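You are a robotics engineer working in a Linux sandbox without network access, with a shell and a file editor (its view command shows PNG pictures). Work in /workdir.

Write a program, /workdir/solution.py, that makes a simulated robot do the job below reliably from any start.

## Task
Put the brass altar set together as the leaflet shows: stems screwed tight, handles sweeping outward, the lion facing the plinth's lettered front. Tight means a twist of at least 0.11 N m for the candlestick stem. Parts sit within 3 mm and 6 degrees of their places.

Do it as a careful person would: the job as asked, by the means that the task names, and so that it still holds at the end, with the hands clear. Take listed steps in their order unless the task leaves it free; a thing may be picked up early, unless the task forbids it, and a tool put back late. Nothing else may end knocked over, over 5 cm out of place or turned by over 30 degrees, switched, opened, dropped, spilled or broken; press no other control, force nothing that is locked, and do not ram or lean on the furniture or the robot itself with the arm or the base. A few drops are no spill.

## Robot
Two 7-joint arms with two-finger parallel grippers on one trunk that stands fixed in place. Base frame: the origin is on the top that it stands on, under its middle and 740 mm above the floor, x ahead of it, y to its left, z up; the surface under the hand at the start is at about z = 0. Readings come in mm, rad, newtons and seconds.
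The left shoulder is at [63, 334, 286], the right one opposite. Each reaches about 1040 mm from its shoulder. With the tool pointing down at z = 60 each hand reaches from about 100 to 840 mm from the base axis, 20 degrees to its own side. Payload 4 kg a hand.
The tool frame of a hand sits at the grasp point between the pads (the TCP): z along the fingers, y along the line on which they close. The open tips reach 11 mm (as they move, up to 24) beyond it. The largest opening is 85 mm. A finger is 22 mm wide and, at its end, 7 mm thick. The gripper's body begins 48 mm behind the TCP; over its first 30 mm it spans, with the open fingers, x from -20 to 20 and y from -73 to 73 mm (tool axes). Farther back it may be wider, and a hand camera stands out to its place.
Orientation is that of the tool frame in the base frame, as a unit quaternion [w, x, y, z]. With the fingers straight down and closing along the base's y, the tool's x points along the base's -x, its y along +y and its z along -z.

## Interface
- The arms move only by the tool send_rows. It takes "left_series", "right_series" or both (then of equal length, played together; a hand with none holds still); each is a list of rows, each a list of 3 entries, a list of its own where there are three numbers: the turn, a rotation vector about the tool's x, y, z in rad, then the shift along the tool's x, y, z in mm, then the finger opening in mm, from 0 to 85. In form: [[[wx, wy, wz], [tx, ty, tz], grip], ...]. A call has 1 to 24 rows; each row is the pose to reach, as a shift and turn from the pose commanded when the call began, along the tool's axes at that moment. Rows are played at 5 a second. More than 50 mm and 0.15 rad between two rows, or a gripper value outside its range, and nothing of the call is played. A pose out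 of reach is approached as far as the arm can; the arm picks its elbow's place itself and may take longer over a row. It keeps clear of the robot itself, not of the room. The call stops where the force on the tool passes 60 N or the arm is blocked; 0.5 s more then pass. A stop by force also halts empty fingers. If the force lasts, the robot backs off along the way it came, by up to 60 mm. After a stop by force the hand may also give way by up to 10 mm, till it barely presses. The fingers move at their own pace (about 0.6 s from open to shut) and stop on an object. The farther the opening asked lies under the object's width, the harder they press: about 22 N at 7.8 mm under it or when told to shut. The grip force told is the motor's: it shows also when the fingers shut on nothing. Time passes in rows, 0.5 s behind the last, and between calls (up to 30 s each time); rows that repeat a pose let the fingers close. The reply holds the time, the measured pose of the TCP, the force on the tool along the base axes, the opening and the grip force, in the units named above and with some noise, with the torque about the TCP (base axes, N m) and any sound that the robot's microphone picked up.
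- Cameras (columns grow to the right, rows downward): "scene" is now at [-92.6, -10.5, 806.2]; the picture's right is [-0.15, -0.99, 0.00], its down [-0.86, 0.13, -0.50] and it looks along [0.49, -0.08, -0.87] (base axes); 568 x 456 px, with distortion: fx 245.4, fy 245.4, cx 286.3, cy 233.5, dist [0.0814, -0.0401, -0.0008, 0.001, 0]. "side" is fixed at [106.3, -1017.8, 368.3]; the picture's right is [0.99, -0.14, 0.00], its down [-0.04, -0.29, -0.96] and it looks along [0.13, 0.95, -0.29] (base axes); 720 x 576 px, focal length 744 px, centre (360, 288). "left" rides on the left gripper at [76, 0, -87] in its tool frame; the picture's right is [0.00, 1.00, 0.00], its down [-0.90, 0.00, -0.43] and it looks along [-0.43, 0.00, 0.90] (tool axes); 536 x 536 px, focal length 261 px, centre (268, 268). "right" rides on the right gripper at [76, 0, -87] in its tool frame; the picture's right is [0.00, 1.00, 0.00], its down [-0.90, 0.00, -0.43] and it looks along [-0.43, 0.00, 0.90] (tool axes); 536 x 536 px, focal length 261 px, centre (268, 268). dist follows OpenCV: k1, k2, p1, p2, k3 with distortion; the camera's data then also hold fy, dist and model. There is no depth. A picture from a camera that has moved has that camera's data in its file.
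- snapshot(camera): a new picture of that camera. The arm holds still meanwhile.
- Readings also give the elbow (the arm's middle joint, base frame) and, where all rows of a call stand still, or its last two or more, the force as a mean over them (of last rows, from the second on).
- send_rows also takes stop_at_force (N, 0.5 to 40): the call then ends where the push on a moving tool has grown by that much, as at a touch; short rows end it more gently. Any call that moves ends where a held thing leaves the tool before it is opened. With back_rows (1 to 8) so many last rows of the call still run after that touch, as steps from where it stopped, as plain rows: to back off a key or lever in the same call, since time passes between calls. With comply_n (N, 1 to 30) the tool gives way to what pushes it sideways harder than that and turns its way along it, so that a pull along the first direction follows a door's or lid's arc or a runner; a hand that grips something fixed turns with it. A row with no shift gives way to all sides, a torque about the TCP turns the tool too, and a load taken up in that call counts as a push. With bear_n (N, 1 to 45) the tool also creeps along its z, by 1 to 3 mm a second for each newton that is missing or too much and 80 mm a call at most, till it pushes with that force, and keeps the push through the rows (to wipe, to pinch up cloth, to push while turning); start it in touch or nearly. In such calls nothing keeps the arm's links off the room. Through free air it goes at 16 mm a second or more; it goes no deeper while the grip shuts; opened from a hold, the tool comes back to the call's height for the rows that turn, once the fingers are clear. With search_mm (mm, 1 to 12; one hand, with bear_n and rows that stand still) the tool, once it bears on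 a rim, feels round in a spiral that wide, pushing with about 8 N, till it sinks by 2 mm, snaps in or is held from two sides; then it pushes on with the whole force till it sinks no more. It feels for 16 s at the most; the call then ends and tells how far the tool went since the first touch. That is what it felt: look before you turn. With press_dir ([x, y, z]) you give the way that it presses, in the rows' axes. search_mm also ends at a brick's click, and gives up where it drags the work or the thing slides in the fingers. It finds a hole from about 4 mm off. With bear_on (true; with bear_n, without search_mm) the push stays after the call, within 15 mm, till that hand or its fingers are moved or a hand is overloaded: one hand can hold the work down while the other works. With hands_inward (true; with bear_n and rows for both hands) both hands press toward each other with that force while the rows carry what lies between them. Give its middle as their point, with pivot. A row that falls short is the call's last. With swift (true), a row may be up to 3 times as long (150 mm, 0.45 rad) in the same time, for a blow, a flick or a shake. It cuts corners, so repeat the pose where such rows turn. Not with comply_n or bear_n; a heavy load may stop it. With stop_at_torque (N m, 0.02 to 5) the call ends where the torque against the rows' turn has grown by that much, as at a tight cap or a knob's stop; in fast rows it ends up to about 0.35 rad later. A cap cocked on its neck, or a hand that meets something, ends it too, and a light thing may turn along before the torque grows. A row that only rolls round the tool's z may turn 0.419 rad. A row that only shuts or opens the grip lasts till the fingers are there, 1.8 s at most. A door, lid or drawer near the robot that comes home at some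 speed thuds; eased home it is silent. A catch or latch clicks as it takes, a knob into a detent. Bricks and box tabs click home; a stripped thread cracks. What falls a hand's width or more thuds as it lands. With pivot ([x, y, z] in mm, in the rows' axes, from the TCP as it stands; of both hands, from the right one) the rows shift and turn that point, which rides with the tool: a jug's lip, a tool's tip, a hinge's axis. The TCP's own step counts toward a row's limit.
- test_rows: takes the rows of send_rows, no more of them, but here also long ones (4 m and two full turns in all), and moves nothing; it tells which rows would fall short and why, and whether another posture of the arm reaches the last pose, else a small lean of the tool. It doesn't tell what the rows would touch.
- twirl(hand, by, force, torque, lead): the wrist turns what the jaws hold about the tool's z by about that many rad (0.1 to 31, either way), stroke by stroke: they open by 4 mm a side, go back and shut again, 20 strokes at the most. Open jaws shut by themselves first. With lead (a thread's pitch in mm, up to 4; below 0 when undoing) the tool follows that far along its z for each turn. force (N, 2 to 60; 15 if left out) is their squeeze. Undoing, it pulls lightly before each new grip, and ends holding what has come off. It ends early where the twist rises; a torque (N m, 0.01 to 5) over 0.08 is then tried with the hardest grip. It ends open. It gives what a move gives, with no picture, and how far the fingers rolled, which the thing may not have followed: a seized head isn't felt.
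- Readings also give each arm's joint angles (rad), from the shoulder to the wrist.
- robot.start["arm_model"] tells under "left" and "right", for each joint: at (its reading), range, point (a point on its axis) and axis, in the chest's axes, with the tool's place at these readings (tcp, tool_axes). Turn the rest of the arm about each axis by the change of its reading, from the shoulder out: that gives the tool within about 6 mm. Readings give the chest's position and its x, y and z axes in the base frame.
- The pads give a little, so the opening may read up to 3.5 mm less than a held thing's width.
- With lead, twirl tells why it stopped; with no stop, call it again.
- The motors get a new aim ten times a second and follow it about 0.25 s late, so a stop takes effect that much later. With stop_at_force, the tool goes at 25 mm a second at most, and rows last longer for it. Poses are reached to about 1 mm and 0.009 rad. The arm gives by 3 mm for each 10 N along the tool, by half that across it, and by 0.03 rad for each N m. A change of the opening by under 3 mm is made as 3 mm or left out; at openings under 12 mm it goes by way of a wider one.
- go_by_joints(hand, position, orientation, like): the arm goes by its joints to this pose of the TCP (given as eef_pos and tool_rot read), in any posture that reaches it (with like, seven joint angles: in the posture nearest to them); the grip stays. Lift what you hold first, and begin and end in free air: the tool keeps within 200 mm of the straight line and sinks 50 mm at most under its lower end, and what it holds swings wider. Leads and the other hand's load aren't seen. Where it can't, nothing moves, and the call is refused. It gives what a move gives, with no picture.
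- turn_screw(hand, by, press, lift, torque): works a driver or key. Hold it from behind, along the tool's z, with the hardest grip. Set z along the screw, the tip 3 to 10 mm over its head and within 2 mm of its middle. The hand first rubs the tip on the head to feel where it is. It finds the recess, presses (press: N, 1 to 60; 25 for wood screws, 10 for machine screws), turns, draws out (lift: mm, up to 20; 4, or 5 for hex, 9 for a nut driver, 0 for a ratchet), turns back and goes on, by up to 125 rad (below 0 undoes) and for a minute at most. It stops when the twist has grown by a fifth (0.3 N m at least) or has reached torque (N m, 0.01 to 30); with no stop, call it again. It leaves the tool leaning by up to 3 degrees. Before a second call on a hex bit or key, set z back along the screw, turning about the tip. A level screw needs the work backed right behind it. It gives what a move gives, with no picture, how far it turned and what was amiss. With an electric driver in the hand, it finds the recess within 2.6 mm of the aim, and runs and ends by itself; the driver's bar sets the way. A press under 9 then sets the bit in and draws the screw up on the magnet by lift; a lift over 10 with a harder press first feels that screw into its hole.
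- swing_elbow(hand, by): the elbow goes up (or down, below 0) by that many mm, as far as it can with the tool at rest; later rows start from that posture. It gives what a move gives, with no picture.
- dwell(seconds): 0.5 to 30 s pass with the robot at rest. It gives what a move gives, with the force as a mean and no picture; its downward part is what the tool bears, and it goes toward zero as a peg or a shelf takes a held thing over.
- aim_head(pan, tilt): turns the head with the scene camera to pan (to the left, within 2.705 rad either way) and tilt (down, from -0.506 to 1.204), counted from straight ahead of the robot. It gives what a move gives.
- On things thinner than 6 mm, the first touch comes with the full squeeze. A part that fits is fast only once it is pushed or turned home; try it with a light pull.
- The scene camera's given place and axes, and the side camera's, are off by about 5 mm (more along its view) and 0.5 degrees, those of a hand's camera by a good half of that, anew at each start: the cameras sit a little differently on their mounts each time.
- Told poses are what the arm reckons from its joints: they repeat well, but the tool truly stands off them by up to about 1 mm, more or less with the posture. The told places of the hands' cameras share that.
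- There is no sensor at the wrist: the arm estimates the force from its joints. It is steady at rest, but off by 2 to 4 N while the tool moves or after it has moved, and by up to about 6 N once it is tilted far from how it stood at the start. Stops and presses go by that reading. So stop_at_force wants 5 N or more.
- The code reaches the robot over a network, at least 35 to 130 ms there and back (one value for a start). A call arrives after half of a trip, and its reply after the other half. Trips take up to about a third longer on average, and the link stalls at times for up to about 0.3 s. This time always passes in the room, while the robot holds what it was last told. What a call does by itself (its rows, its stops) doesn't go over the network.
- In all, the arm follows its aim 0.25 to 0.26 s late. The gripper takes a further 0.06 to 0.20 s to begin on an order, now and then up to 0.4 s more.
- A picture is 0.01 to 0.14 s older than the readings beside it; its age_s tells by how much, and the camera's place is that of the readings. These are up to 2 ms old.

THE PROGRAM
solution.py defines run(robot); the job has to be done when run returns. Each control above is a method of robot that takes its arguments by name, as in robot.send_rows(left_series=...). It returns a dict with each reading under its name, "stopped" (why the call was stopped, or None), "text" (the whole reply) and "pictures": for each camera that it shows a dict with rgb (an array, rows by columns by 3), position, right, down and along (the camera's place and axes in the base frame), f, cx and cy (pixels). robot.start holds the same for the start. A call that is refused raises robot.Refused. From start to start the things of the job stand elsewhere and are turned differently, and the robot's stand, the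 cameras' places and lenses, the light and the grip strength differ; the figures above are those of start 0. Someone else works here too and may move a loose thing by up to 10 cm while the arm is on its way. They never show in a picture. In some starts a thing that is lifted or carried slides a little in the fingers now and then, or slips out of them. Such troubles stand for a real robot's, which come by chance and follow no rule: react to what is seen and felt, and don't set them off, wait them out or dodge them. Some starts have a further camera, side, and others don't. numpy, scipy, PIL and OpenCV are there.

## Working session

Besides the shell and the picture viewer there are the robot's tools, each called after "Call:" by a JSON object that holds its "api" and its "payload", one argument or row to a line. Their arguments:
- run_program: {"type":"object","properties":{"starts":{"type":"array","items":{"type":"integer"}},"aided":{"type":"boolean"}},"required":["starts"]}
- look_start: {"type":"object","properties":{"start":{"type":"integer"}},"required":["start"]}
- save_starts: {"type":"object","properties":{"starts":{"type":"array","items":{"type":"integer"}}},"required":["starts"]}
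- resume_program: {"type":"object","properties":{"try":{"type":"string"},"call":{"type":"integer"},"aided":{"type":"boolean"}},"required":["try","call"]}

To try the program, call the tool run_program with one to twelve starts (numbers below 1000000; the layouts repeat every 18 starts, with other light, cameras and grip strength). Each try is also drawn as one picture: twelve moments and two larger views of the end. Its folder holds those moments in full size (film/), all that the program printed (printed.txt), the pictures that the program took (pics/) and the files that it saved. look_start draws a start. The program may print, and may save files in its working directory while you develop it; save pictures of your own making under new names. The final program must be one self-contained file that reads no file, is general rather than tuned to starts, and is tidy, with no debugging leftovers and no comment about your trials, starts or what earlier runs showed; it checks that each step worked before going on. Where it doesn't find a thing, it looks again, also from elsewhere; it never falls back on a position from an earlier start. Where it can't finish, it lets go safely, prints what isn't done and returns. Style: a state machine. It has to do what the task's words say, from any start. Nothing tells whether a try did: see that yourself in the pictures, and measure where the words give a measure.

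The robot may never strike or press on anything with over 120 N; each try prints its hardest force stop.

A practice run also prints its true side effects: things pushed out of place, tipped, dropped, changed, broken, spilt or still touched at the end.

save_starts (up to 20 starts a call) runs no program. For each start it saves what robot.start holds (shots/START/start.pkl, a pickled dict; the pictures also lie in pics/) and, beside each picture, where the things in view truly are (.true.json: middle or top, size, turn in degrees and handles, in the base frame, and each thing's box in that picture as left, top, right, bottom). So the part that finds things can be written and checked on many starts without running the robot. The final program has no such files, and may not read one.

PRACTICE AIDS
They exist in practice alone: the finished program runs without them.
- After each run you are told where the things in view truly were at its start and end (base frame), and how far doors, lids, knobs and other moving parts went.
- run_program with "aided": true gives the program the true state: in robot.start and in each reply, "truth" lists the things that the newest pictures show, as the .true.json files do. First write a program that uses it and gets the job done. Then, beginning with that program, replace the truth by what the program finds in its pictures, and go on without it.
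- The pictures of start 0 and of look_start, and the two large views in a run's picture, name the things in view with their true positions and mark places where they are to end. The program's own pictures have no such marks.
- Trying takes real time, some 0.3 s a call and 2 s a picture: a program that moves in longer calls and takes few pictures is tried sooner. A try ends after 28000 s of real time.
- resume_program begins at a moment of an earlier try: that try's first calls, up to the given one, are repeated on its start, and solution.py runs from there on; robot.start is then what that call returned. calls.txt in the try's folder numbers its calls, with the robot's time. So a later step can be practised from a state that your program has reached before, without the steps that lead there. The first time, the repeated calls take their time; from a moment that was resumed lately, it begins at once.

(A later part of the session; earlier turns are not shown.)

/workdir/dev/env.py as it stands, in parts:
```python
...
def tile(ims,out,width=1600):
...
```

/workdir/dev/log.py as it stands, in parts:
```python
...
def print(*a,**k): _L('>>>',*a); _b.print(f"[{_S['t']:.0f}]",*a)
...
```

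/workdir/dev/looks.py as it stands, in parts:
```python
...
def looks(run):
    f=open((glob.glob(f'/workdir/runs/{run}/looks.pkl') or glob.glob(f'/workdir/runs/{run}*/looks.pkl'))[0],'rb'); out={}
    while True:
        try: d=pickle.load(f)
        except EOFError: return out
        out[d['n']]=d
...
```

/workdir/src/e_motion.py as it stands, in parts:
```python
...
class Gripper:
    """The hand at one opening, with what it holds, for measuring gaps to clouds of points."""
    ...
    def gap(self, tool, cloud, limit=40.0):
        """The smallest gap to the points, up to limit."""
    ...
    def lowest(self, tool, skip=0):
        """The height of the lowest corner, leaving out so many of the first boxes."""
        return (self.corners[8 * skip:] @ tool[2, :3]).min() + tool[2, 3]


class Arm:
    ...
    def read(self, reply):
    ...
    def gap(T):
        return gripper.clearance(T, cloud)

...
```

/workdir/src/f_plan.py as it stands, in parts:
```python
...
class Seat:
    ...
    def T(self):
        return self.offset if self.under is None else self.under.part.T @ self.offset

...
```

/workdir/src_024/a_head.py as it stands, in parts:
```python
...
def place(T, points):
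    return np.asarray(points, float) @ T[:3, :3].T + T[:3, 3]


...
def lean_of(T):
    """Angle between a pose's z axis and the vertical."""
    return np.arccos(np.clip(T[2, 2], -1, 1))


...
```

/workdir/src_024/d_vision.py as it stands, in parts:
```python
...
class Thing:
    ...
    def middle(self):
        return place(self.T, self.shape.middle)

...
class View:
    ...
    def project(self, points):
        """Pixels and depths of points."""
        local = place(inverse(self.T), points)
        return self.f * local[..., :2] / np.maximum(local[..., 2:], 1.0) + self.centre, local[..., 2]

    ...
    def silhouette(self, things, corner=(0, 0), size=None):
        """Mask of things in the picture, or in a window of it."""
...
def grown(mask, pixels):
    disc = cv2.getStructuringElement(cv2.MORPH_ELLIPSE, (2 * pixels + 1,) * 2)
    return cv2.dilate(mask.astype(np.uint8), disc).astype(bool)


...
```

```bash
cd /workdir && sed -n '/FORCED/,$p' runs/025_start45/log.txt | grep -v "^== \(grasp\|carry\|release\|choose\|identify\|examine\|set_down\)" | cut -c1-200 | sed -E "s/\('(lid|pan|socket|stem)', \[[^]]*\], [0-9]+\),? ?//g" | head -70; cat dev/looks.py | head -40
```

```text
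>>> carry: FORCED DROP handle lift
== recover t=200 call=96 cpu=30
   views [27, 28, 29] found [
== approach t=222 call=109 cpu=31 handle right lean 0.26 cost 0.8 pt 34 at [ 216. -398.   44.] tilt 0 -> urn
   #30 locate handle 0.78 moved [ 0.86 -1.89  0.95] [ 0.   0.  -0.2] | true[0.  1.4 0.5] yaw -63.0 (-63) tilt 0 (0)
   #31 locate handle 0.93 moved [ 0.02  0.   -0.47] [0.1 0.  0. ] | true[-0.   1.5  1. ] yaw -63.0 (-63) tilt 0 (0)
   #32 locate handle 0.88 moved [-0.02  0.07 -0.12] [-0. -0.  0.] | true[-0.   1.4  1.1] yaw -63.0 (-63) tilt 0 (0)
   #33 load 0.95 w 12.0 moved [-0.19  0.37  0.08] [0.9 0.3 0. ] | true[-0.4  1.5  1.1] yaw -63.0 (-63) tilt 0 (1)
== align t=253 call=127 cpu=32
   #34 load 0.81 w 12.0 moved [-0.14  0.01  0.15] [-0.1  0.2 -0.2] | true[-0.3  1.2  0.5] yaw -92.0 (-92) tilt 1 (0)
   #34 locate urn 0.76 moved [ 0.14 -0.25 -0.45] [ 0.1 -0.1 -0.1] | true[-1.   0.5  1.1] yaw -91.0 (-92) tilt 0 (0)
   #35 load 0.74 w 12.0 moved [-0.13  0.01  0.03] [-0.   0.4  0.1] | true[-1.1  0.5  0.3] yaw -92.0 (-92) tilt 1 (1)
   #35 locate urn 0.75 moved [ 0.01  0.09 -0.16] [ 0.  -0.  -0.2] | true[-1.   0.5  1.3] yaw -91.0 (-92) tilt 0 (0)
== insert t=256 call=131 cpu=33
   off home [ 0.39 -0.29  1.22] [-0.1  0.1  0. ] F [2.5 1.7 3.2] -> release
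== check t=264 call=135 cpu=33
   #37 locate urn 0.79 moved [-0.32 -0.19  0.44] [-0.1  0.1  0.2] | true[-0.7  0.6  0.8] yaw -91.0 (-91) tilt 0 (0)
   #37 seated handle True home share 0.82 contrast 0.93
   holds handle True [ 0.26 -0.17 -0.04] [-0.   0.1  0.1]  | true[-0.6 -0.4  1.1] yaw -92.0 (-91) tilt 0 (0)
== approach t=268 call=139 cpu=35 handle left lean 0.16 cost 0.8 pt 34 at [ 269. -300.   15.] tilt 99 -> table
   #38 locate handle 0.85 moved [ 0.04 -0.11 -0.31] [-1.2  0.2 -0.1] | true[ 0.3 -0.1  2.3] yaw -8.0 (-1) tilt 99 (99)
   #39 locate handle 0.81 moved [ 0.36  0.37 -1.08] [ 1.3 -1.9  0.2] | true[-0.  -0.5  2.7] yaw -8.0 (-11) tilt 99 (98)
   #40 locate handle 0.77 moved [ 0.03  0.16 -0.51] [ 0.1  3.  -0.3] | true[-0.2 -0.5  4.5] yaw -8.0 (-8) tilt 99 (101)
   #41 load 0.62 w 12.0 moved [-0.11  0.26  0.27] [0.1 1.2 0.2] | true[-0.9 -0.5  5. ] yaw -8.0 (-8) tilt 100 (102)
   #42 load 0.67 w 12.0 moved [0.02 0.03 0.25] [-0.3 -0.3  0.2] | true[ 1.3 -0.6  4.7] yaw 108.0 (113) tilt 96 (99)
   stop: stopped in row 5 (left hand): the force on the tool changed by as much as was asked; the commanded pose now lies on the row's line, as far along as the tool got False F [ 0.8  2.  -1.3] z 27.
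   views [43, 44, 45] found [
== approach t=340 call=176 cpu=40 handle left lean 0.16 cost 0.8 pt 34 at [ 271. -271.   16.] tilt 99 -> table
   #46 locate handle 0.84 moved [-0.06  0.07 -0.31] [-0.2 -0.1 -0. ] | true[ 0.2 -0.7  1.6] yaw 119.0 (111) tilt 99 (100)
   #47 locate handle 0.86 moved [ 0.07  0.68 -0.23] [-0.   0.2  0.1] | true[ 0.2 -1.3  1.8] yaw 119.0 (110) tilt 99 (100)
   #48 locate handle 0.78 moved [ 0.04 -0.65 -0.95] [ 2.   1.5 -0. ] | true[ 0.1 -0.6  1.7] yaw 119.0 (105) tilt 99 (98)
   #49 load 0.82 w 12.0 moved [-0.21 -0.25  1.25] [-0.4 -0.4 -0.2] | true[ 0.1 -0.3  1.2] yaw 111.0 (106) tilt 100 (98)
   #50 load 0.80 w 12.0 moved [ 0.01 -0.01  0.08] [-0.1 -0.  -0. ] | true[ 0.8 -0.8  0.8] yaw 116.0 (112) tilt 100 (99)
   stop: stopped in row 5 (left hand): the force on the tool changed by as much as was asked; the commanded pose now lies on the row's line, as far along as the tool got False F [0.  1.3 0.1] z 29.0
   views [51, 52, 53] found [
== approach t=400 call=211 cpu=44 handle left lean 0.43 cost 0.8 pt 34 at [ 270. -271.   16.] tilt 99 -> table
   #54 locate handle 0.88 moved [-0.04  0.05 -1.02] [0.  0.2 0. ] | true[-0.3  0.1  2.1] yaw 120.0 (112) tilt 99 (98)
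   #55 locate handle 0.85 moved [-0.14 -0.04  0.  ] [ 0.7  0.2 -0.2] | true[-0.2  0.2  1.8] yaw 120.0 (113) tilt 99 (98)
   #56 locate handle 0.84 moved [-0.03  0.08  0.44] [ 1.1 -0.5 -0.1] | true[-0.2  0.2  1. ] yaw 120.0 (121) tilt 99 (97)
   #57 load 0.80 w 12.0 moved [-0.09 -0.06  0.04] [-0.1 -0.1 -0.2] | true[-0.3  0.1  1.8] yaw 121.0 (120) tilt 99 (97)
   #58 load 0.73 w 12.0 moved [-0.02 -0.01  0.05] [-0.1 -0.  -0.1] | true[0.1 0.1 1.2] yaw 118.0 (116) tilt 102 (99)
   stop: stopped in row 4 (left hand): the force on the tool changed by as much as was asked; the commanded pose now lies on the row's line, as far along as the tool got False F [ 0.4  1.3 -1. ] z 28.
   views [59, 60, 61] found [
== approach t=461 call=245 cpu=48 handle left lean 0.42 cost 0.8 pt 34 at [ 270. -271.   16.] tilt 99 -> table
   #62 locate handle 0.79 moved [ 0.23 -0.35 -0.38] [ 0.3 -0.6 -0.1] | true[-1.2  2.5  0.8] yaw 120.0 (127) tilt 99 (97)
   #63 locate handle 0.64 moved [ 1.01 -1.48 -0.81] [1.6 0.7 0.1] | true[-2.2  4.1  0.9] yaw 120.0 (132) tilt 99 (95)
   #64 locate handle 0.62 moved [-0.14  0.37  0.32] [0.3 0.4 0.1] | true[-2.1  3.8  0.3] yaw 120.0 (131) tilt 99 (95)
   #65 load 0.66 w 12.0 moved [0.07 0.24 0.86] [-4.2 -2.7 -0. ] | true[-1.9  3.8  1.9] yaw 121.0 (126) tilt 99 (100)
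   #66 load 0.54 w 12.0 moved [ 0.08  0.01 -0.12] [ 0.1  0.2 -0.1] | true[ 3.2 -1.8  1.9] yaw -37.0 (-30) tilt 98 (99)
   stop: stopped in row 4 (left hand): the force on the tool changed by as much as was asked; the commanded pose now lies on the row's line, as far along as the tool got False F [-0.6  1.4  2.1] z 30.
   views [67, 68, 69] found [
== approach t=522 call=279 cpu=53 handle left lean 0.17 cost 0.8 pt 34 at [ 214. -212.   16.] tilt 99 -> table
   #70 locate handle 0.87 moved [ 0.05 -0.06  0.07] [-0.2  0.   0. ] | true[ 0.2 -0.5 -0.2] yaw -31.0 (-29) tilt 99 (98)
   #71 locate handle 0.89 moved [ 0.   -0.29  0.44] [ 0.5 -0.  -0. ] | true[ 0.2 -0.2 -0.6] yaw -31.0 (-32) tilt 99 (98)
   #72 locate handle 0.88 moved [ 0.49 -0.39  0.51] [-0.4  0.1 -0. ] | true[-0.3  0.2 -1.1] yaw -31.0 (-29) tilt 99 (98)
   #73 load 0.71 w 12.0 moved [-0.03 -0.2  -0.07] [ 0.2  0.2 -0.2] | true[-0.8  0.5 -0.8] yaw -30.0 (-29) tilt 99 (98)
   #74 load 0.79 w 12.0 moved [-0.02 -0.05 -0.07] [ 0.1 -0.   0. ] | true[-0.7  0.3 -0.1] yaw -30.0 (-30) tilt 100 (100)
   stop: stopped in row 4 (left hand): the force on the tool changed by as much as was asked; the commanded pose now lies on the row's line, as far along as the tool got False F [-0.7  2.6  0.6] z 31.
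   views [75, 76, 77] found [
== approach t=573 call=311 cpu=56 handle right lean 0.43 cost 0.8 pt 34 at [ 209. -210.   16.] tilt 99 -> table
   #78 locate handle 0.88 moved [-0.25  0.17 -0.24] [ 0.  0. -0.] | true[-1.1  0.3  0.4] yaw -30.0 (-27) tilt 99 (99)
   #79 locate handle 0.90 moved [-0.53  0.39 -0.54] [0.3 0.1 0. ] | true[-0.6 -0.   1.1] yaw -30.0 (-28) tilt 99 (99)
   #80 locate handle 0.85 moved [ 0.39 -0.19  0.3 ] [ 0.5  0.4 -0.4] | true[-0.9  0.3  1. ] yaw -30.0 (-30) tilt 99 (99)
   #81 load 0.78 w 12.0 moved [-0.09 -0.14  0.31] [0.2 0.1 0. ] | true[-0.4  0.6  1.5] yaw -30.0 (-30) tilt 99 (100)
   #82 load 0.83 w 12.0 moved [-0.01 -0.02  0.24] [ 0.2  0.2 -0. ] | true[-0.9  0.6  0.8] yaw -26.0 (-27) tilt 99 (99)
   stop: stopped in row 5 (right hand): the force on the tool changed by as much as was asked; the commanded pose now lies on the row's line, as far along as the tool got False F [ 2.  -2.8  3.3] z 27
   views [83, 84, 85] found [
== approach t=635 call=345 cpu=60 handle left lean 0.18 cost 0.8 pt 34 at [ 210. -210.   15.] tilt 100 -> table
   #86 locate handle 0.85 moved [ 0.03 -0.02 -0.3 ] [-0.1 -0.2  0. ] | true[0.1 0.5 1.4] yaw -30.0 (-33) tilt 99 (98)
   #87 locate handle 0.86 moved [ 0.61 -0.03 -0.36] [ 0.4 -0.5  0.2] | true[-0.5  0.5  1.7] yaw -30.0 (-37) tilt 99 (98)
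from dev.world import *
def looks(run):
    f=open((glob.glob(f'/workdir/runs/{run}/looks.pkl') or glob.glob(f'/workdir/runs/{run}*/looks.pkl'))[0],'rb'); out={}
    while True:
        try: d=pickle.load(f)
        except EOFError: return out
        out[d['n']]=d
def mk(d,mount=None):
    pic=dict(d['pic'],rgb=cv2.imdecode(d['png'],1))
    v=View(pic,d['mount'].copy() if mount is None else mount,hand_screens(d['tool'],d['width']))
    th=[Thing(k,T) for k,T,b in d['things']]
    for t,(k,T,b) in zip(th,d['things']): t.put(T,None if b is None else th[b])
    part=None
    if d['part']:
        k,T,i=d['part']; part=th[i] if i is not None else Thing(k,T if d['load'] is None else d['tool']@d['load'])
    return v,th,part
if __name__=='__main__':
    # usage: run n1 n2 ... [-p pad] ; shows the part of the job with neighbours, as predicted before the fit
    a=sys.argv[1:]; pad=40; box=400; raw='-r' in a
    if raw: a.remove('-r')
    if '-p' in a: i=a.index('-p'); pad=int(a[i+1]); del a[i:i+2]
    if '-b' in a: i=a.index('-b'); box=int(a[i+1]); del a[i:i+2]
    L=looks(a[0]); ims=[]
    for n in map(int,a[1:]):
        v,th,part=mk(L[n])
        if part is None: lo,hi=np.array([0,0]),v.size
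        else:
            pts=v.project(place(part.T,part.shape.points))[0]; lo=np.clip(pts.min(0)-pad,0,v.size-8).astype(int); hi=np.clip(pts.max(0)+pad,lo+8,v.size).astype(int)
        s=box/max(hi-lo); im=cv2.resize(np.clip(v.colour[lo[1]:hi[1],lo[0]:hi[0],::-1]*215,0,255).astype('u1'),None,fx=s,fy=s,interpolation=cv2.INTER_CUBIC)
        al=[t for t in th if t.kind!='leaflet']+([part] if part and part not in th else [])
        for t in ([] if raw else al):
            idx=v.edges(t,[o for o in al if o is not t],gap=3)
            if len(idx)==0: continue
            P,m,_,w,_=v.match(t,idx,1.5)
            for u,mm,ww in zip(v.project(P)[0],m,w): cv2.circle(im,tuple(((u-lo+0.5)*s-0.5).round().astype(int)),1,(0,255,0) if abs(mm)<0.8 and ww>0.3 else (255,0,255),-1)
        cv2.putText(im,f"{n} {L[n]['state']}",(3,14),0,0.5,(255,0,0),1); ims.append(im)
    tile(ims,'v/a.png',1640)
```

```bash
cd /workdir && python3 -m dev.looks 025_start36 52 53 55 74 76 77 80 -p 70 -b 400 && cat > /tmp/t.py <<'EOF'
from dev.looks import *
L=looks('025_start36'); d=L[80]; v,th,part=mk(d); T=d['tool']
print(T.round(2), np.pi-lean_of(T)); G=Gripper(d['width'])
for t in th:
    if t is not part: print(t.kind,t.middle.round(),round(G.gap(T,place(t.T,t.shape.cloud),80),1))
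print(G.lowest(T), (G.corners@T[2,:3]+T[2,3]).reshape(-1,8).min(1).round())
EOF
python3 - <<'EOF'
exec(open('/tmp/t.py').read())
EOF
sed -n '/SEARCH/,$p' runs/025_start36/log.txt | grep -n "found\|>>>\|approach" | sed -E "s/\('(lid|pan|socket|stem)', \[[^]]*\], [0-9]+\),? ?//g" | cut -c1-200 | head -40
```

```text
[[   0.51   -0.86    0.1   203.67]
 [  -0.34   -0.09    0.94 -446.58]
 [  -0.79   -0.51   -0.34   74.15]
 [   0.      0.      0.      1.  ]] 1.2236876544627506
plinth [359. -73.  29.] 80
urn [359. -73.  63.] 80
handle [ 350. -128.  115.] 80
stand [ 204. -387.    9.] 30.0
socket [218. 105.  15.] 80
socket [213.   1.  14.] 80
pan [114.  21.   5.] 80
stem [ 275. -390.   44.] 50.7
lid [ 251. -516.   32.] 16.0
stem [333. 225.  12.] 80
pan [282. 387.   6.] 80
leaflet [519. 334. 132.] 80
leaflet [ 576. -435.  132.] 80
leaflet [ 579. -856.  132.] 80
16.812777188329413 [ 62.  49.  70.  51.  73.  48.  85.  50.  69.  52.  56.  58.  79. 120.  17.  57.  29.]
48:>>> insert: the handle doesn't go in
57:   views [107, 108, 109] found []
59:>>> no handle found; looking again
64:   views [113, 114, 115, 116, 117, 118, 119, 120] found []
66:>>> no handle found; looking again
71:   views [124, 125, 126, 127, 128, 129] found [('handle', [-74.0, 240.0, 6.0], 90)]
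73:== approach t=883 call=447 cpu=58 handle right lean 0.79 cost 2.3 pt 29 at [-74. 240.   6.] tilt 90 -> stand
74:>>> approach: no free way
78:   views [130, 131, 132] found []
80:>>> no handle found; looking again
85:   views [136, 137, 138, 139, 140, 141, 142, 143] found []
87:>>> no handle found; looking again
92:   views [147, 148, 149, 150, 151, 152] found [('handle', [-87.0, 276.0, 6.0], 90)]
94:== approach t=1070 call=526 cpu=71 handle left lean 0.79 cost 3.5 pt 42 at [-87. 276.   6.] tilt 90 -> stand
96:>>> approach: the handle is not where it was
100:   views [154] found []
102:>>> no handle found; looking again
107:   views [158, 159, 160, 161, 162, 163, 164, 165] found []
109:>>> no handle found; looking again
114:>>> not in place: handle, lid, stem, stem, pan, pan, socket, socket
115:>>> real time 1275 cpu 81 calls 590
```

View /workdir/v/a.png

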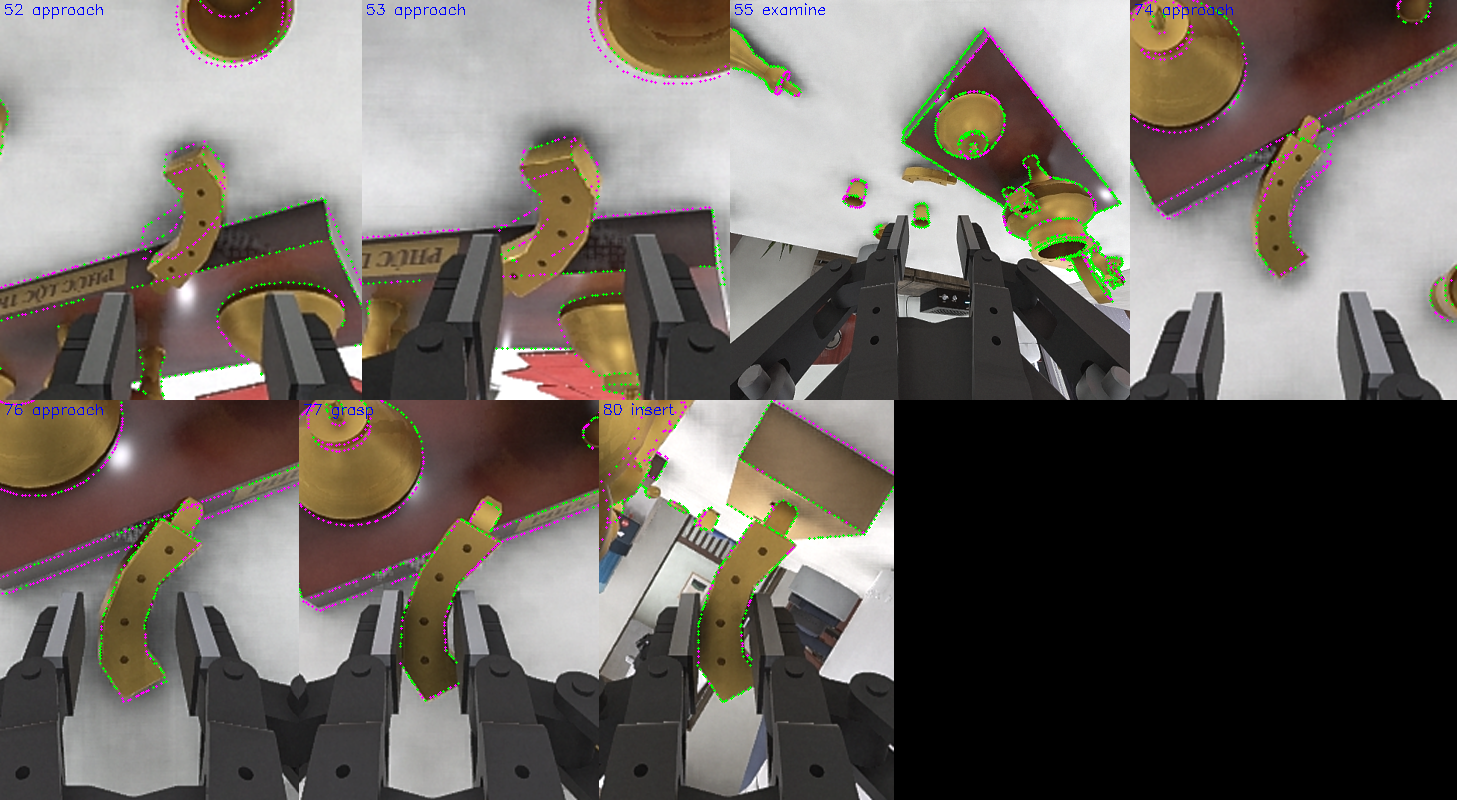

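```bash
cd /workdir && ls runs/025_start36/film runs/025_start36/pics | head -40; sed -n '/SEARCH/,+14p' runs/025_start36/log.txt | head -20 | cut -c1-200; grep -n " 62[0-9]\.\| 63[0-9]\." runs/025_start36/calls.txt | head -8 | cut -c1-200
```

```text
runs/025_start36/film:
00_0s.png
01_46s.png
02_92s.png
03_133s.png
04_189s.png
05_275s.png
06_386s.png
07_551s.png
08_763s.png
09_905s.png
10_1060s.png
11_1227s.png

runs/025_start36/pics:
000_left.json
000_left.png
000_right.json
000_right.png
000_scene.json
000_scene.png
000_side.json
000_side.png
007_left.json
007_left.png
009_left.json
009_left.png
012_left.json
012_left.png
016_right.json
016_right.png
019_right.json
019_right.png
021_right.json
021_right.png
025_scene.json
025_scene.png
030_left.json
030_left.png
034_left.json
   SEARCH time: 680.5
left_eef_pos: [130.1, 700.2, 399.5]
left_tool_rot: [-0.001, 0.826, 0.564, 0.0]
left_force: [0.9, -0.3, 0.2]
left_mean force: [1.39, -0.65, -0.16]
left_torque: [0.33, 0.29, -0.02]
left_gripper_width: 26.2
left_grip_force: 0.0
left_joint angles: [-1.391, 0.148, -0.005, 1.4, 0.002, 1.592, 0.188]
left_elbow: [66.0, 391.9, 702.0]
right_eef_pos: [204.3, -447.3, 73.7]
right_tool_rot: [-0.523,
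   #95 load 0.77 w 18.9 moved [ 0.02 -0.05  0.03] [-0.  0. -0.] | true[-0.  -2.7  0.5] yaw -172.0 (-175) tilt 1 (0)
   off home [-0.05 -1.67 29.43] [-0.1  0.   0.2] F [ 3.4  0.1 -1.9] -> align
== align t=682 call=343 cpu=49
   SEARCH time: 722.3
left_eef_pos: [129.9, 700.2, 399.5]
left_tool_rot: [-0.001, 0.826, 0.564, 0.0]
left_force: [0.8, -0.2, 0.1]
left_mean force: [0.84, -0.31, 0.09]
295:295 620.0 s send_rows
296:296 620.1 s snapshot
297:297 622.0 s send_rows
298:298 623.6 s send_rows
299:299 623.7 s snapshot
300:300 624.7 s send_rows
301:301 626.2 s send_rows
302:302 626.3 s snapshot
```

```bash
cd /workdir && python3 - <<'EOF'
from dev.looks import *
L=looks('025_start36')
ims=[cv2.imdecode(L[n]['png'],1)[...,::-1] for n in (80,)]
ims.append(cv2.imread('runs/025_start36/film/08_763s.png'))
print([i.shape for i in ims])
tile([cv2.resize(i,None,fx=620/i.shape[0],fy=620/i.shape[0]) for i in ims],'v/a.png',1640)
EOF
ls runs/025_start36/pics | grep -v json | sed -n '60,75p' | tr '\n' ' '
```

```text
[(536, 536, 3), (400, 640, 3)]
234_right.png 237_right.png 246_left.png 256_right.png 259_right.png 262_right.png 271_right.png 276_right.png 280_right.png 283_right.png 289_right.png 293_right.png 297_right.png 303_left.png 305_left.png 307_left.png 
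```

View /workdir/v/a.png

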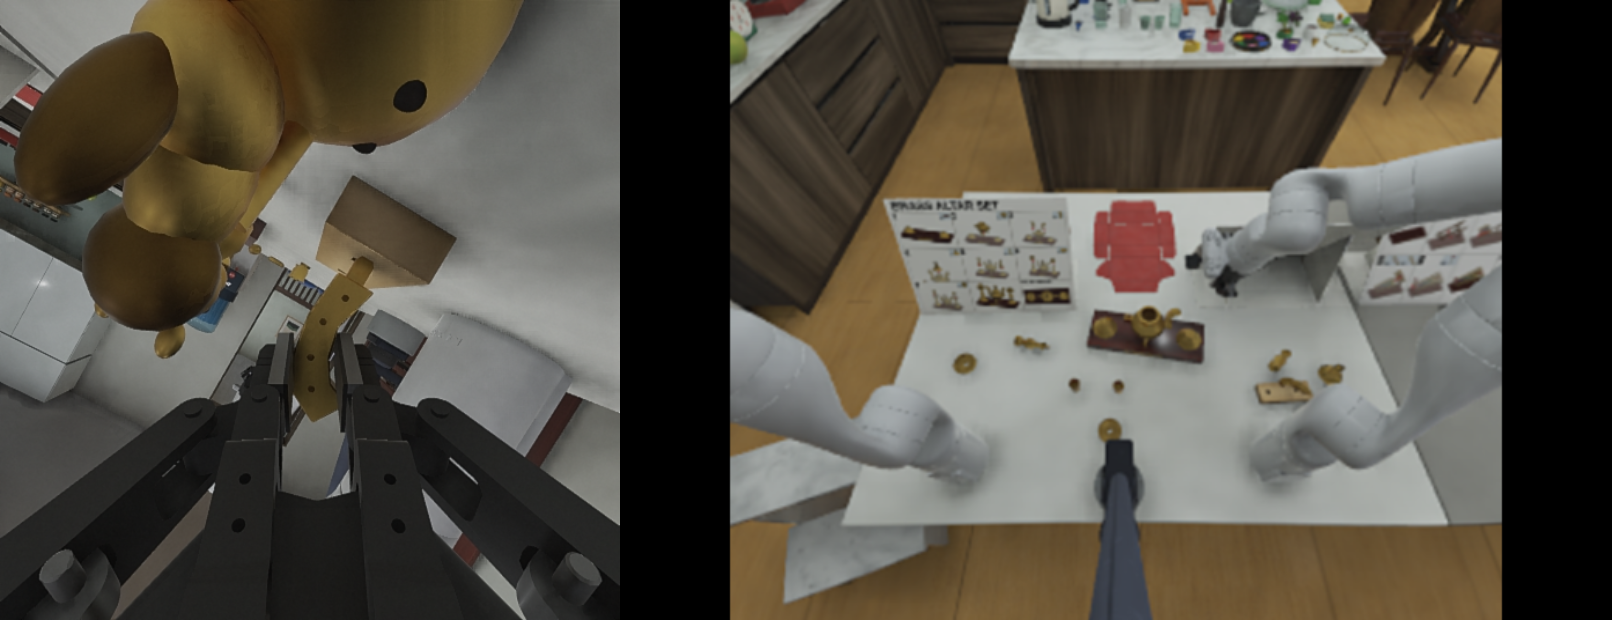

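```bash
cd /workdir && grep -B8 -A6 "align: the urn is not" runs/025_start42/log.txt | cut -c1-200; echo; grep -B7 -A3 "grasp: the handle" runs/025_start43/log.txt | cut -c1-200; grep -h "^== approach.*handle" runs/025_start4[234]/log.txt runs/025_start3[789]/log.txt | cut -d' ' -f3,7- | grep -v "tilt 0 -> urn"
```

```text
   #63 locate handle 0.90 moved [-0.05  0.04  0.49] [-0.1 -0.1  0.3] | true[ 0.5  0.8 -1.7] yaw -114.0 (-116) tilt 72 (73)
   #64 locate handle 0.93 moved [-0.05  0.08  1.16] [ 0.2 -0.6  0.1] | true[ 0.5  0.8 -2.7] yaw -114.0 (-114) tilt 72 (73)
== grasp t=448 call=229 cpu=39
   #65 load 0.86 w 12.0 moved [ 0.04 -0.09  0.08] [0.1 0.2 0.2] | true[ 0.2  1.  -2.7] yaw -115.0 (-115) tilt 72 (73)
== carry t=451 call=232 cpu=39
== align t=459 call=235 cpu=40
   #66 load 0.80 w 12.0 moved [ 0.03  0.08 -0.  ] [0.2 0.1 0.1] | true[-2.  -0.  -2.1] yaw -174.0 (-174) tilt 0 (0)
   #66 locate urn 0.17 moved [-2.09 -1.29 -1.3 ] [0.  0.  4.1] | true[ 1.6  0.7 -0.2] yaw 6.0 (10) tilt 0 (0)
>>> align: the urn is not where it was
== recover t=460 call=237 cpu=40
== put_back t=462 call=238 cpu=40
   #67 load 0.88 w 12.0 moved [ 0.13 -0.03  0.07] [ 0.  -0.2 -0. ] | true[-1.8  0.4 -2. ] yaw -174.0 (-174) tilt 0 (0)
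== carry t=463 call=240 cpu=41
== set_down t=474 call=243 cpu=42
   #68 load 0.85 w 12.0 moved [-0.41  0.2  -6.99] [-0.4 -1.9 -0.4] | true[-1.4  0.3 -1.7] yaw 0.0 (-1) tilt 54 (53)

== choose t=407 call=208 cpu=37
== approach t=407 call=208 cpu=38 handle left lean 0.80 cost 3.5 pt 42 at [ 146. -113.    7.] tilt 91 -> urn
   #47 locate handle 0.83 moved [ 0.04  0.04 -0.04] [ 0.1 -0.4 -0. ] | true[-0.4  0.4 -0.8] yaw -27.0 (-27) tilt 90 (88)
   #48 locate handle 0.82 moved [-0.47 -0.38 -1.03] [0.2 1.  0.3] | true[0.1 0.7 0.5] yaw -27.0 (-27) tilt 90 (89)
   #49 locate handle 0.80 moved [0.55 0.5  1.24] [ 0.6  0.4 -0.3] | true[-0.5  0.3 -0.8] yaw -27.0 (-27) tilt 90 (88)
== grasp t=437 call=221 cpu=38
   #50 load 0.24 w 18.0 moved [-0.06 -0.02  0.08] [-0.1  0.  -0.1] | true[ 3.3 -1.9 -1.1] yaw -21.0 (-27) tilt 89 (88)
>>> grasp: the handle has slipped
== recover t=441 call=224 cpu=39
== put_back t=443 call=225 cpu=39
   #51 load 0.42 w 18.0 moved [  2.42   0.4  -22.29] [-0.1  0.8  1.5] | true[ 1.6 -2.5 22.2] yaw -21.0 (-26) tilt 89 (89)
--
== choose t=572 call=283 cpu=47
== approach t=572 call=283 cpu=51 handle right lean 0.02 cost 1.0 pt 21 at [ 341. -304.    7.] tilt 90 -> table
   #63 locate handle 0.83 moved [-0.09 -0.03 -0.26] [0. 0. 0.] | true[0.1 0.2 0.2] yaw 118.0 (118) tilt 90 (91)
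   #64 locate handle 0.82 moved [-0.47  0.2  -1.92] [-0.8  2.6  0.1] | true[0.5 0.  0.9] yaw 118.0 (118) tilt 90 (89)
   #65 locate handle 0.79 moved [0.12 0.02 1.75] [ 0.6 -1.2 -0.2] | true[ 0.4 -0.1 -0.3] yaw 118.0 (118) tilt 90 (90)
== grasp t=596 call=295 cpu=51
   #66 load 0.77 w 16.8 moved [-0.52  0.42  0.71] [-0.1 -0.5  0.1] | true[ 0.9 -0.1 -0.4] yaw 118.0 (118) tilt 90 (90)
>>> grasp: the handle can't be set down as it is held
== recover t=599 call=298 cpu=52
== put_back t=601 call=299 cpu=52
   #67 load 0.76 w 16.8 moved [-0.02 -0.03 -0.02] [-0.   0.1 -0.1] | true[ 0.1 -0.2 -0.6] yaw 118.0 (118) tilt 90 (90)
t=418 left lean 0.23 cost 0.8 pt 34 at [ 306. -236.   11.] tilt 73 -> urn
t=515 left lean 0.49 cost 1.2 pt 34 at [ 202. -181.   11.] tilt 73 -> urn
t=174 left lean 0.26 cost 0.3 pt 34 at [ 241. -412.   48.] tilt 1 -> urn
t=266 left lean 0.49 cost 0.8 pt 34 at [ 179. -302.   11.] tilt 73 -> urn
t=337 right lean 0.26 cost 0.8 pt 34 at [ 239. -476.   46.] tilt 1 -> urn
t=407 left lean 0.80 cost 3.5 pt 42 at [ 146. -113.    7.] tilt 91 -> urn
t=488 left lean 0.79 cost 2.3 pt 29 at [393. 330.   7.] tilt 91 -> stand
t=572 right lean 0.02 cost 1.0 pt 21 at [ 341. -304.    7.] tilt 90 -> table
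t=626 left lean 0.02 cost 1.0 pt 21 at [ 341. -304.    7.] tilt 90 -> table
t=694 right lean 0.79 cost 2.3 pt 29 at [ 331. -271.    6.] tilt 90 -> stand
t=775 right lean 0.27 cost 0.8 pt 34 at [ 247. -470.   46.] tilt 1 -> urn
t=323 left lean 0.01 cost 1.0 pt 21 at [ 260. -196.    6.] tilt 89 -> table
t=394 left lean 0.79 cost 2.3 pt 29 at [ 210. -270.    6.] tilt 90 -> stand
t=558 left lean 0.02 cost 3.0 pt 25 at [301. -31.   6.] tilt 89 -> table
t=630 right lean 0.54 cost 3.5 pt 42 at [ 209. -240.    6.] tilt 91 -> stand
t=402 right lean 0.49 cost 1.2 pt 34 at [ 279. -167.    9.] tilt 73 -> urn
t=452 left lean 0.06 cost 1.3 pt 21 at [ 296. -185.    5.] tilt 90 -> table
t=528 left lean 0.79 cost 2.3 pt 29 at [ 420. -120.    5.] tilt 90 -> stand
t=402 left lean 0.75 cost 0.8 pt 34 at [312. -44.  11.] tilt 73 -> urn
t=485 left lean 0.17 cost 0.8 pt 34 at [289.  78.  17.] tilt 99 -> table
t=549 right lean 0.68 cost 0.8 pt 34 at [ 421. -121.   17.] tilt 98 -> urn
t=254 right lean 0.48 cost 0.8 pt 34 at [190.  82.   9.] tilt 72 -> urn
t=390 right lean 0.01 cost 4.5 pt 53 at [ 258. -436.    6.] tilt 89 -> table
t=458 left lean 0.34 cost 1.3 pt 21 at [ 389. -271.    8.] tilt 94 -> table
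t=540 right lean 0.03 cost 1.3 pt 21 at [ 360. -330.    5.] tilt 90 -> table
t=599 left lean 0.78 cost 3.8 pt 42 at [ 360. -330.    5.] tilt 90 -> stand
```

```bash
cd /workdir && cat dev/t_loads.py | head -30; cat dev/t_loadfit.py | head -40; python3 - <<'EOF'
from dev.looks import *
ims=[]
for run,ns in (('025_start36',(107,108,109,117)),('025_start44',(27,28)),('025_start43',(27,28)),('025_start41',(27,28)),('025_start39',(4,5))):
    L=looks(run)
    for n in ns:
        v,th,part=mk(L[n]); st=[t for t in th if t.kind=='stand']
        if not st: continue
        p=v.project(place(st[0].T,st[0].shape.points))[0]; lo=np.clip(p.min(0)-25,0,530).astype(int); hi=np.clip(p.max(0)+25,lo+5,536).astype(int)
        w=np.s_[lo[1]:hi[1],lo[0]:hi[0]]
        if min(hi-lo)<40: continue
        a=np.clip(v.colour[w][...,::-1]*215,0,255).astype('u1'); r=np.clip((v.yellow[w]-v.redness[w])*1000+60,0,255).astype('u1'); y=np.clip(v.yellow[w]*700,0,255).astype('u1')
        im=np.hstack([a,cv2.cvtColor(y,cv2.COLOR_GRAY2BGR),cv2.cvtColor(r,cv2.COLOR_GRAY2BGR)]); s=min(530/im.shape[1],200/im.shape[0]); ims.append(cv2.resize(im,None,fx=s,fy=s))
        m=~grown(~v.silhouette(st),2)&~v.screened&~grown(v.silhouette([t for t in th if t.kind=='handle']),2); h=~grown(~v.silhouette([t for t in th if t.kind in('stem','lid','urn')]),2)&~v.screened
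        print(run,n,'stand y',np.percentile(v.yellow[m],[20,50,80]).round(2),'r',np.median(v.redness[m]).round(2),'| brass y',np.percentile(v.yellow[h],[5,20,50]).round(2) if h.any() else '','r',np.median(v.redness[h]).round(2) if h.any() else '')
tile(ims,'v/a.png',1640)
EOF
```

```text
from dev.looks import *
# gather all load looks with truth into one small file
out=[]
for f in sorted(sum((glob.glob(f'runs/{r}_start*/looks.pkl') for r in sys.argv[1:]),[])):
    run=f.split('/')[1]; L=looks(run)
    for n,d in L.items():
        if d['load'] is None: continue
        k=d['part'][0]; T=d['tool']@d['load']; m=place(T,SHAPES[k].middle)
        c=[t for t in d['truth'] if NAMES.get(t['name'])==k]
        t=min(c,key=lambda t:norm(m-t['centre'])) if c else None
        out.append((run,n,d,t))
pickle.dump(out,open('v/loads_%s.pkl'%sys.argv[1],'wb')); print(len(out))
from dev.looks import *
D=pickle.load(open('v/loads_018.pkl','rb')); good=collections.defaultdict(list)
for run,n,d,t in D:
    v,th,part=mk(d); k=part.kind; tool=Thing('pan',d['tool']); part.put(part.T,tool); T0=part.T
    e0=norm(part.middle-t['centre']) if t else -1
    g=Thing(k,T0); s0=fit(g,[v],IN_FINGERS,FINE,th,d['tool'][:3,:3]); c0=contrast(g,[v],th)
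    pts=[h[0][:3,3] for h in HOLDS[k]]; contact=min(pts,key=lambda p:abs(place(d['load'],p)[0])+abs(place(d['load'],p)[1]))
    s=detect_load(part,contact,v,th); e1=norm(part.middle-t['centre']) if t else -1
    if 0<=e0<2.6 and e1<2.6 and s0>0.5: good[k].append(s0)
    else: print(run[2:].replace('_start',':'),n,d['state'][:5],k,'w',d['width'],'prior err %.1f share %.2f c %.2f -> %.2f moved %.1f %.0fdeg err %.1f'%(e0,s0,c0,s,distance(T0,part.T),np.degrees(norm(turn_of(inverse(T0)@part.T))),e1),'tilt',t and t['tilt'],round(np.degrees(lean_of(part.T))))
for k in good: print(k,len(good[k]),np.percentile(good[k],[0,5,20,50]).round(2))
025_start36 107 stand y [0.08 0.09 0.1 ] r 0.06 | brass y [0.09 0.14 0.16] r 0.08
025_start36 108 stand y [0.08 0.09 0.16] r 0.06 | brass y [0.11 0.15 0.16] r 0.08
025_start36 109 stand y [0.08 0.08 0.09] r 0.06 | brass y [0.12 0.15 0.16] r 0.08
025_start36 117 stand y [0.08 0.09 0.14] r 0.06 | brass y [0.12 0.14 0.16] r 0.07
025_start44 27 stand y [0.07 0.08 0.09] r 0.06 | brass y [0.11 0.14 0.16] r 0.09
025_start44 28 stand y [0.08 0.08 0.09] r 0.06 | brass y [0.12 0.15 0.16] r 0.1
025_start43 27 stand y [0.08 0.08 0.09] r 0.06 | brass y [0.08 0.15 0.16] r 0.08
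025_start43 28 stand y [0.07 0.08 0.09] r 0.05 | brass y [0.01 0.03 0.1 ] r 0.06
025_start41 27 stand y [0.07 0.08 0.09] r 0.06 | brass y [0.12 0.15 0.16] r 0.09
025_start41 28 stand y [0.08 0.08 0.09] r 0.06 | brass y [0.11 0.15 0.16] r 0.08
```

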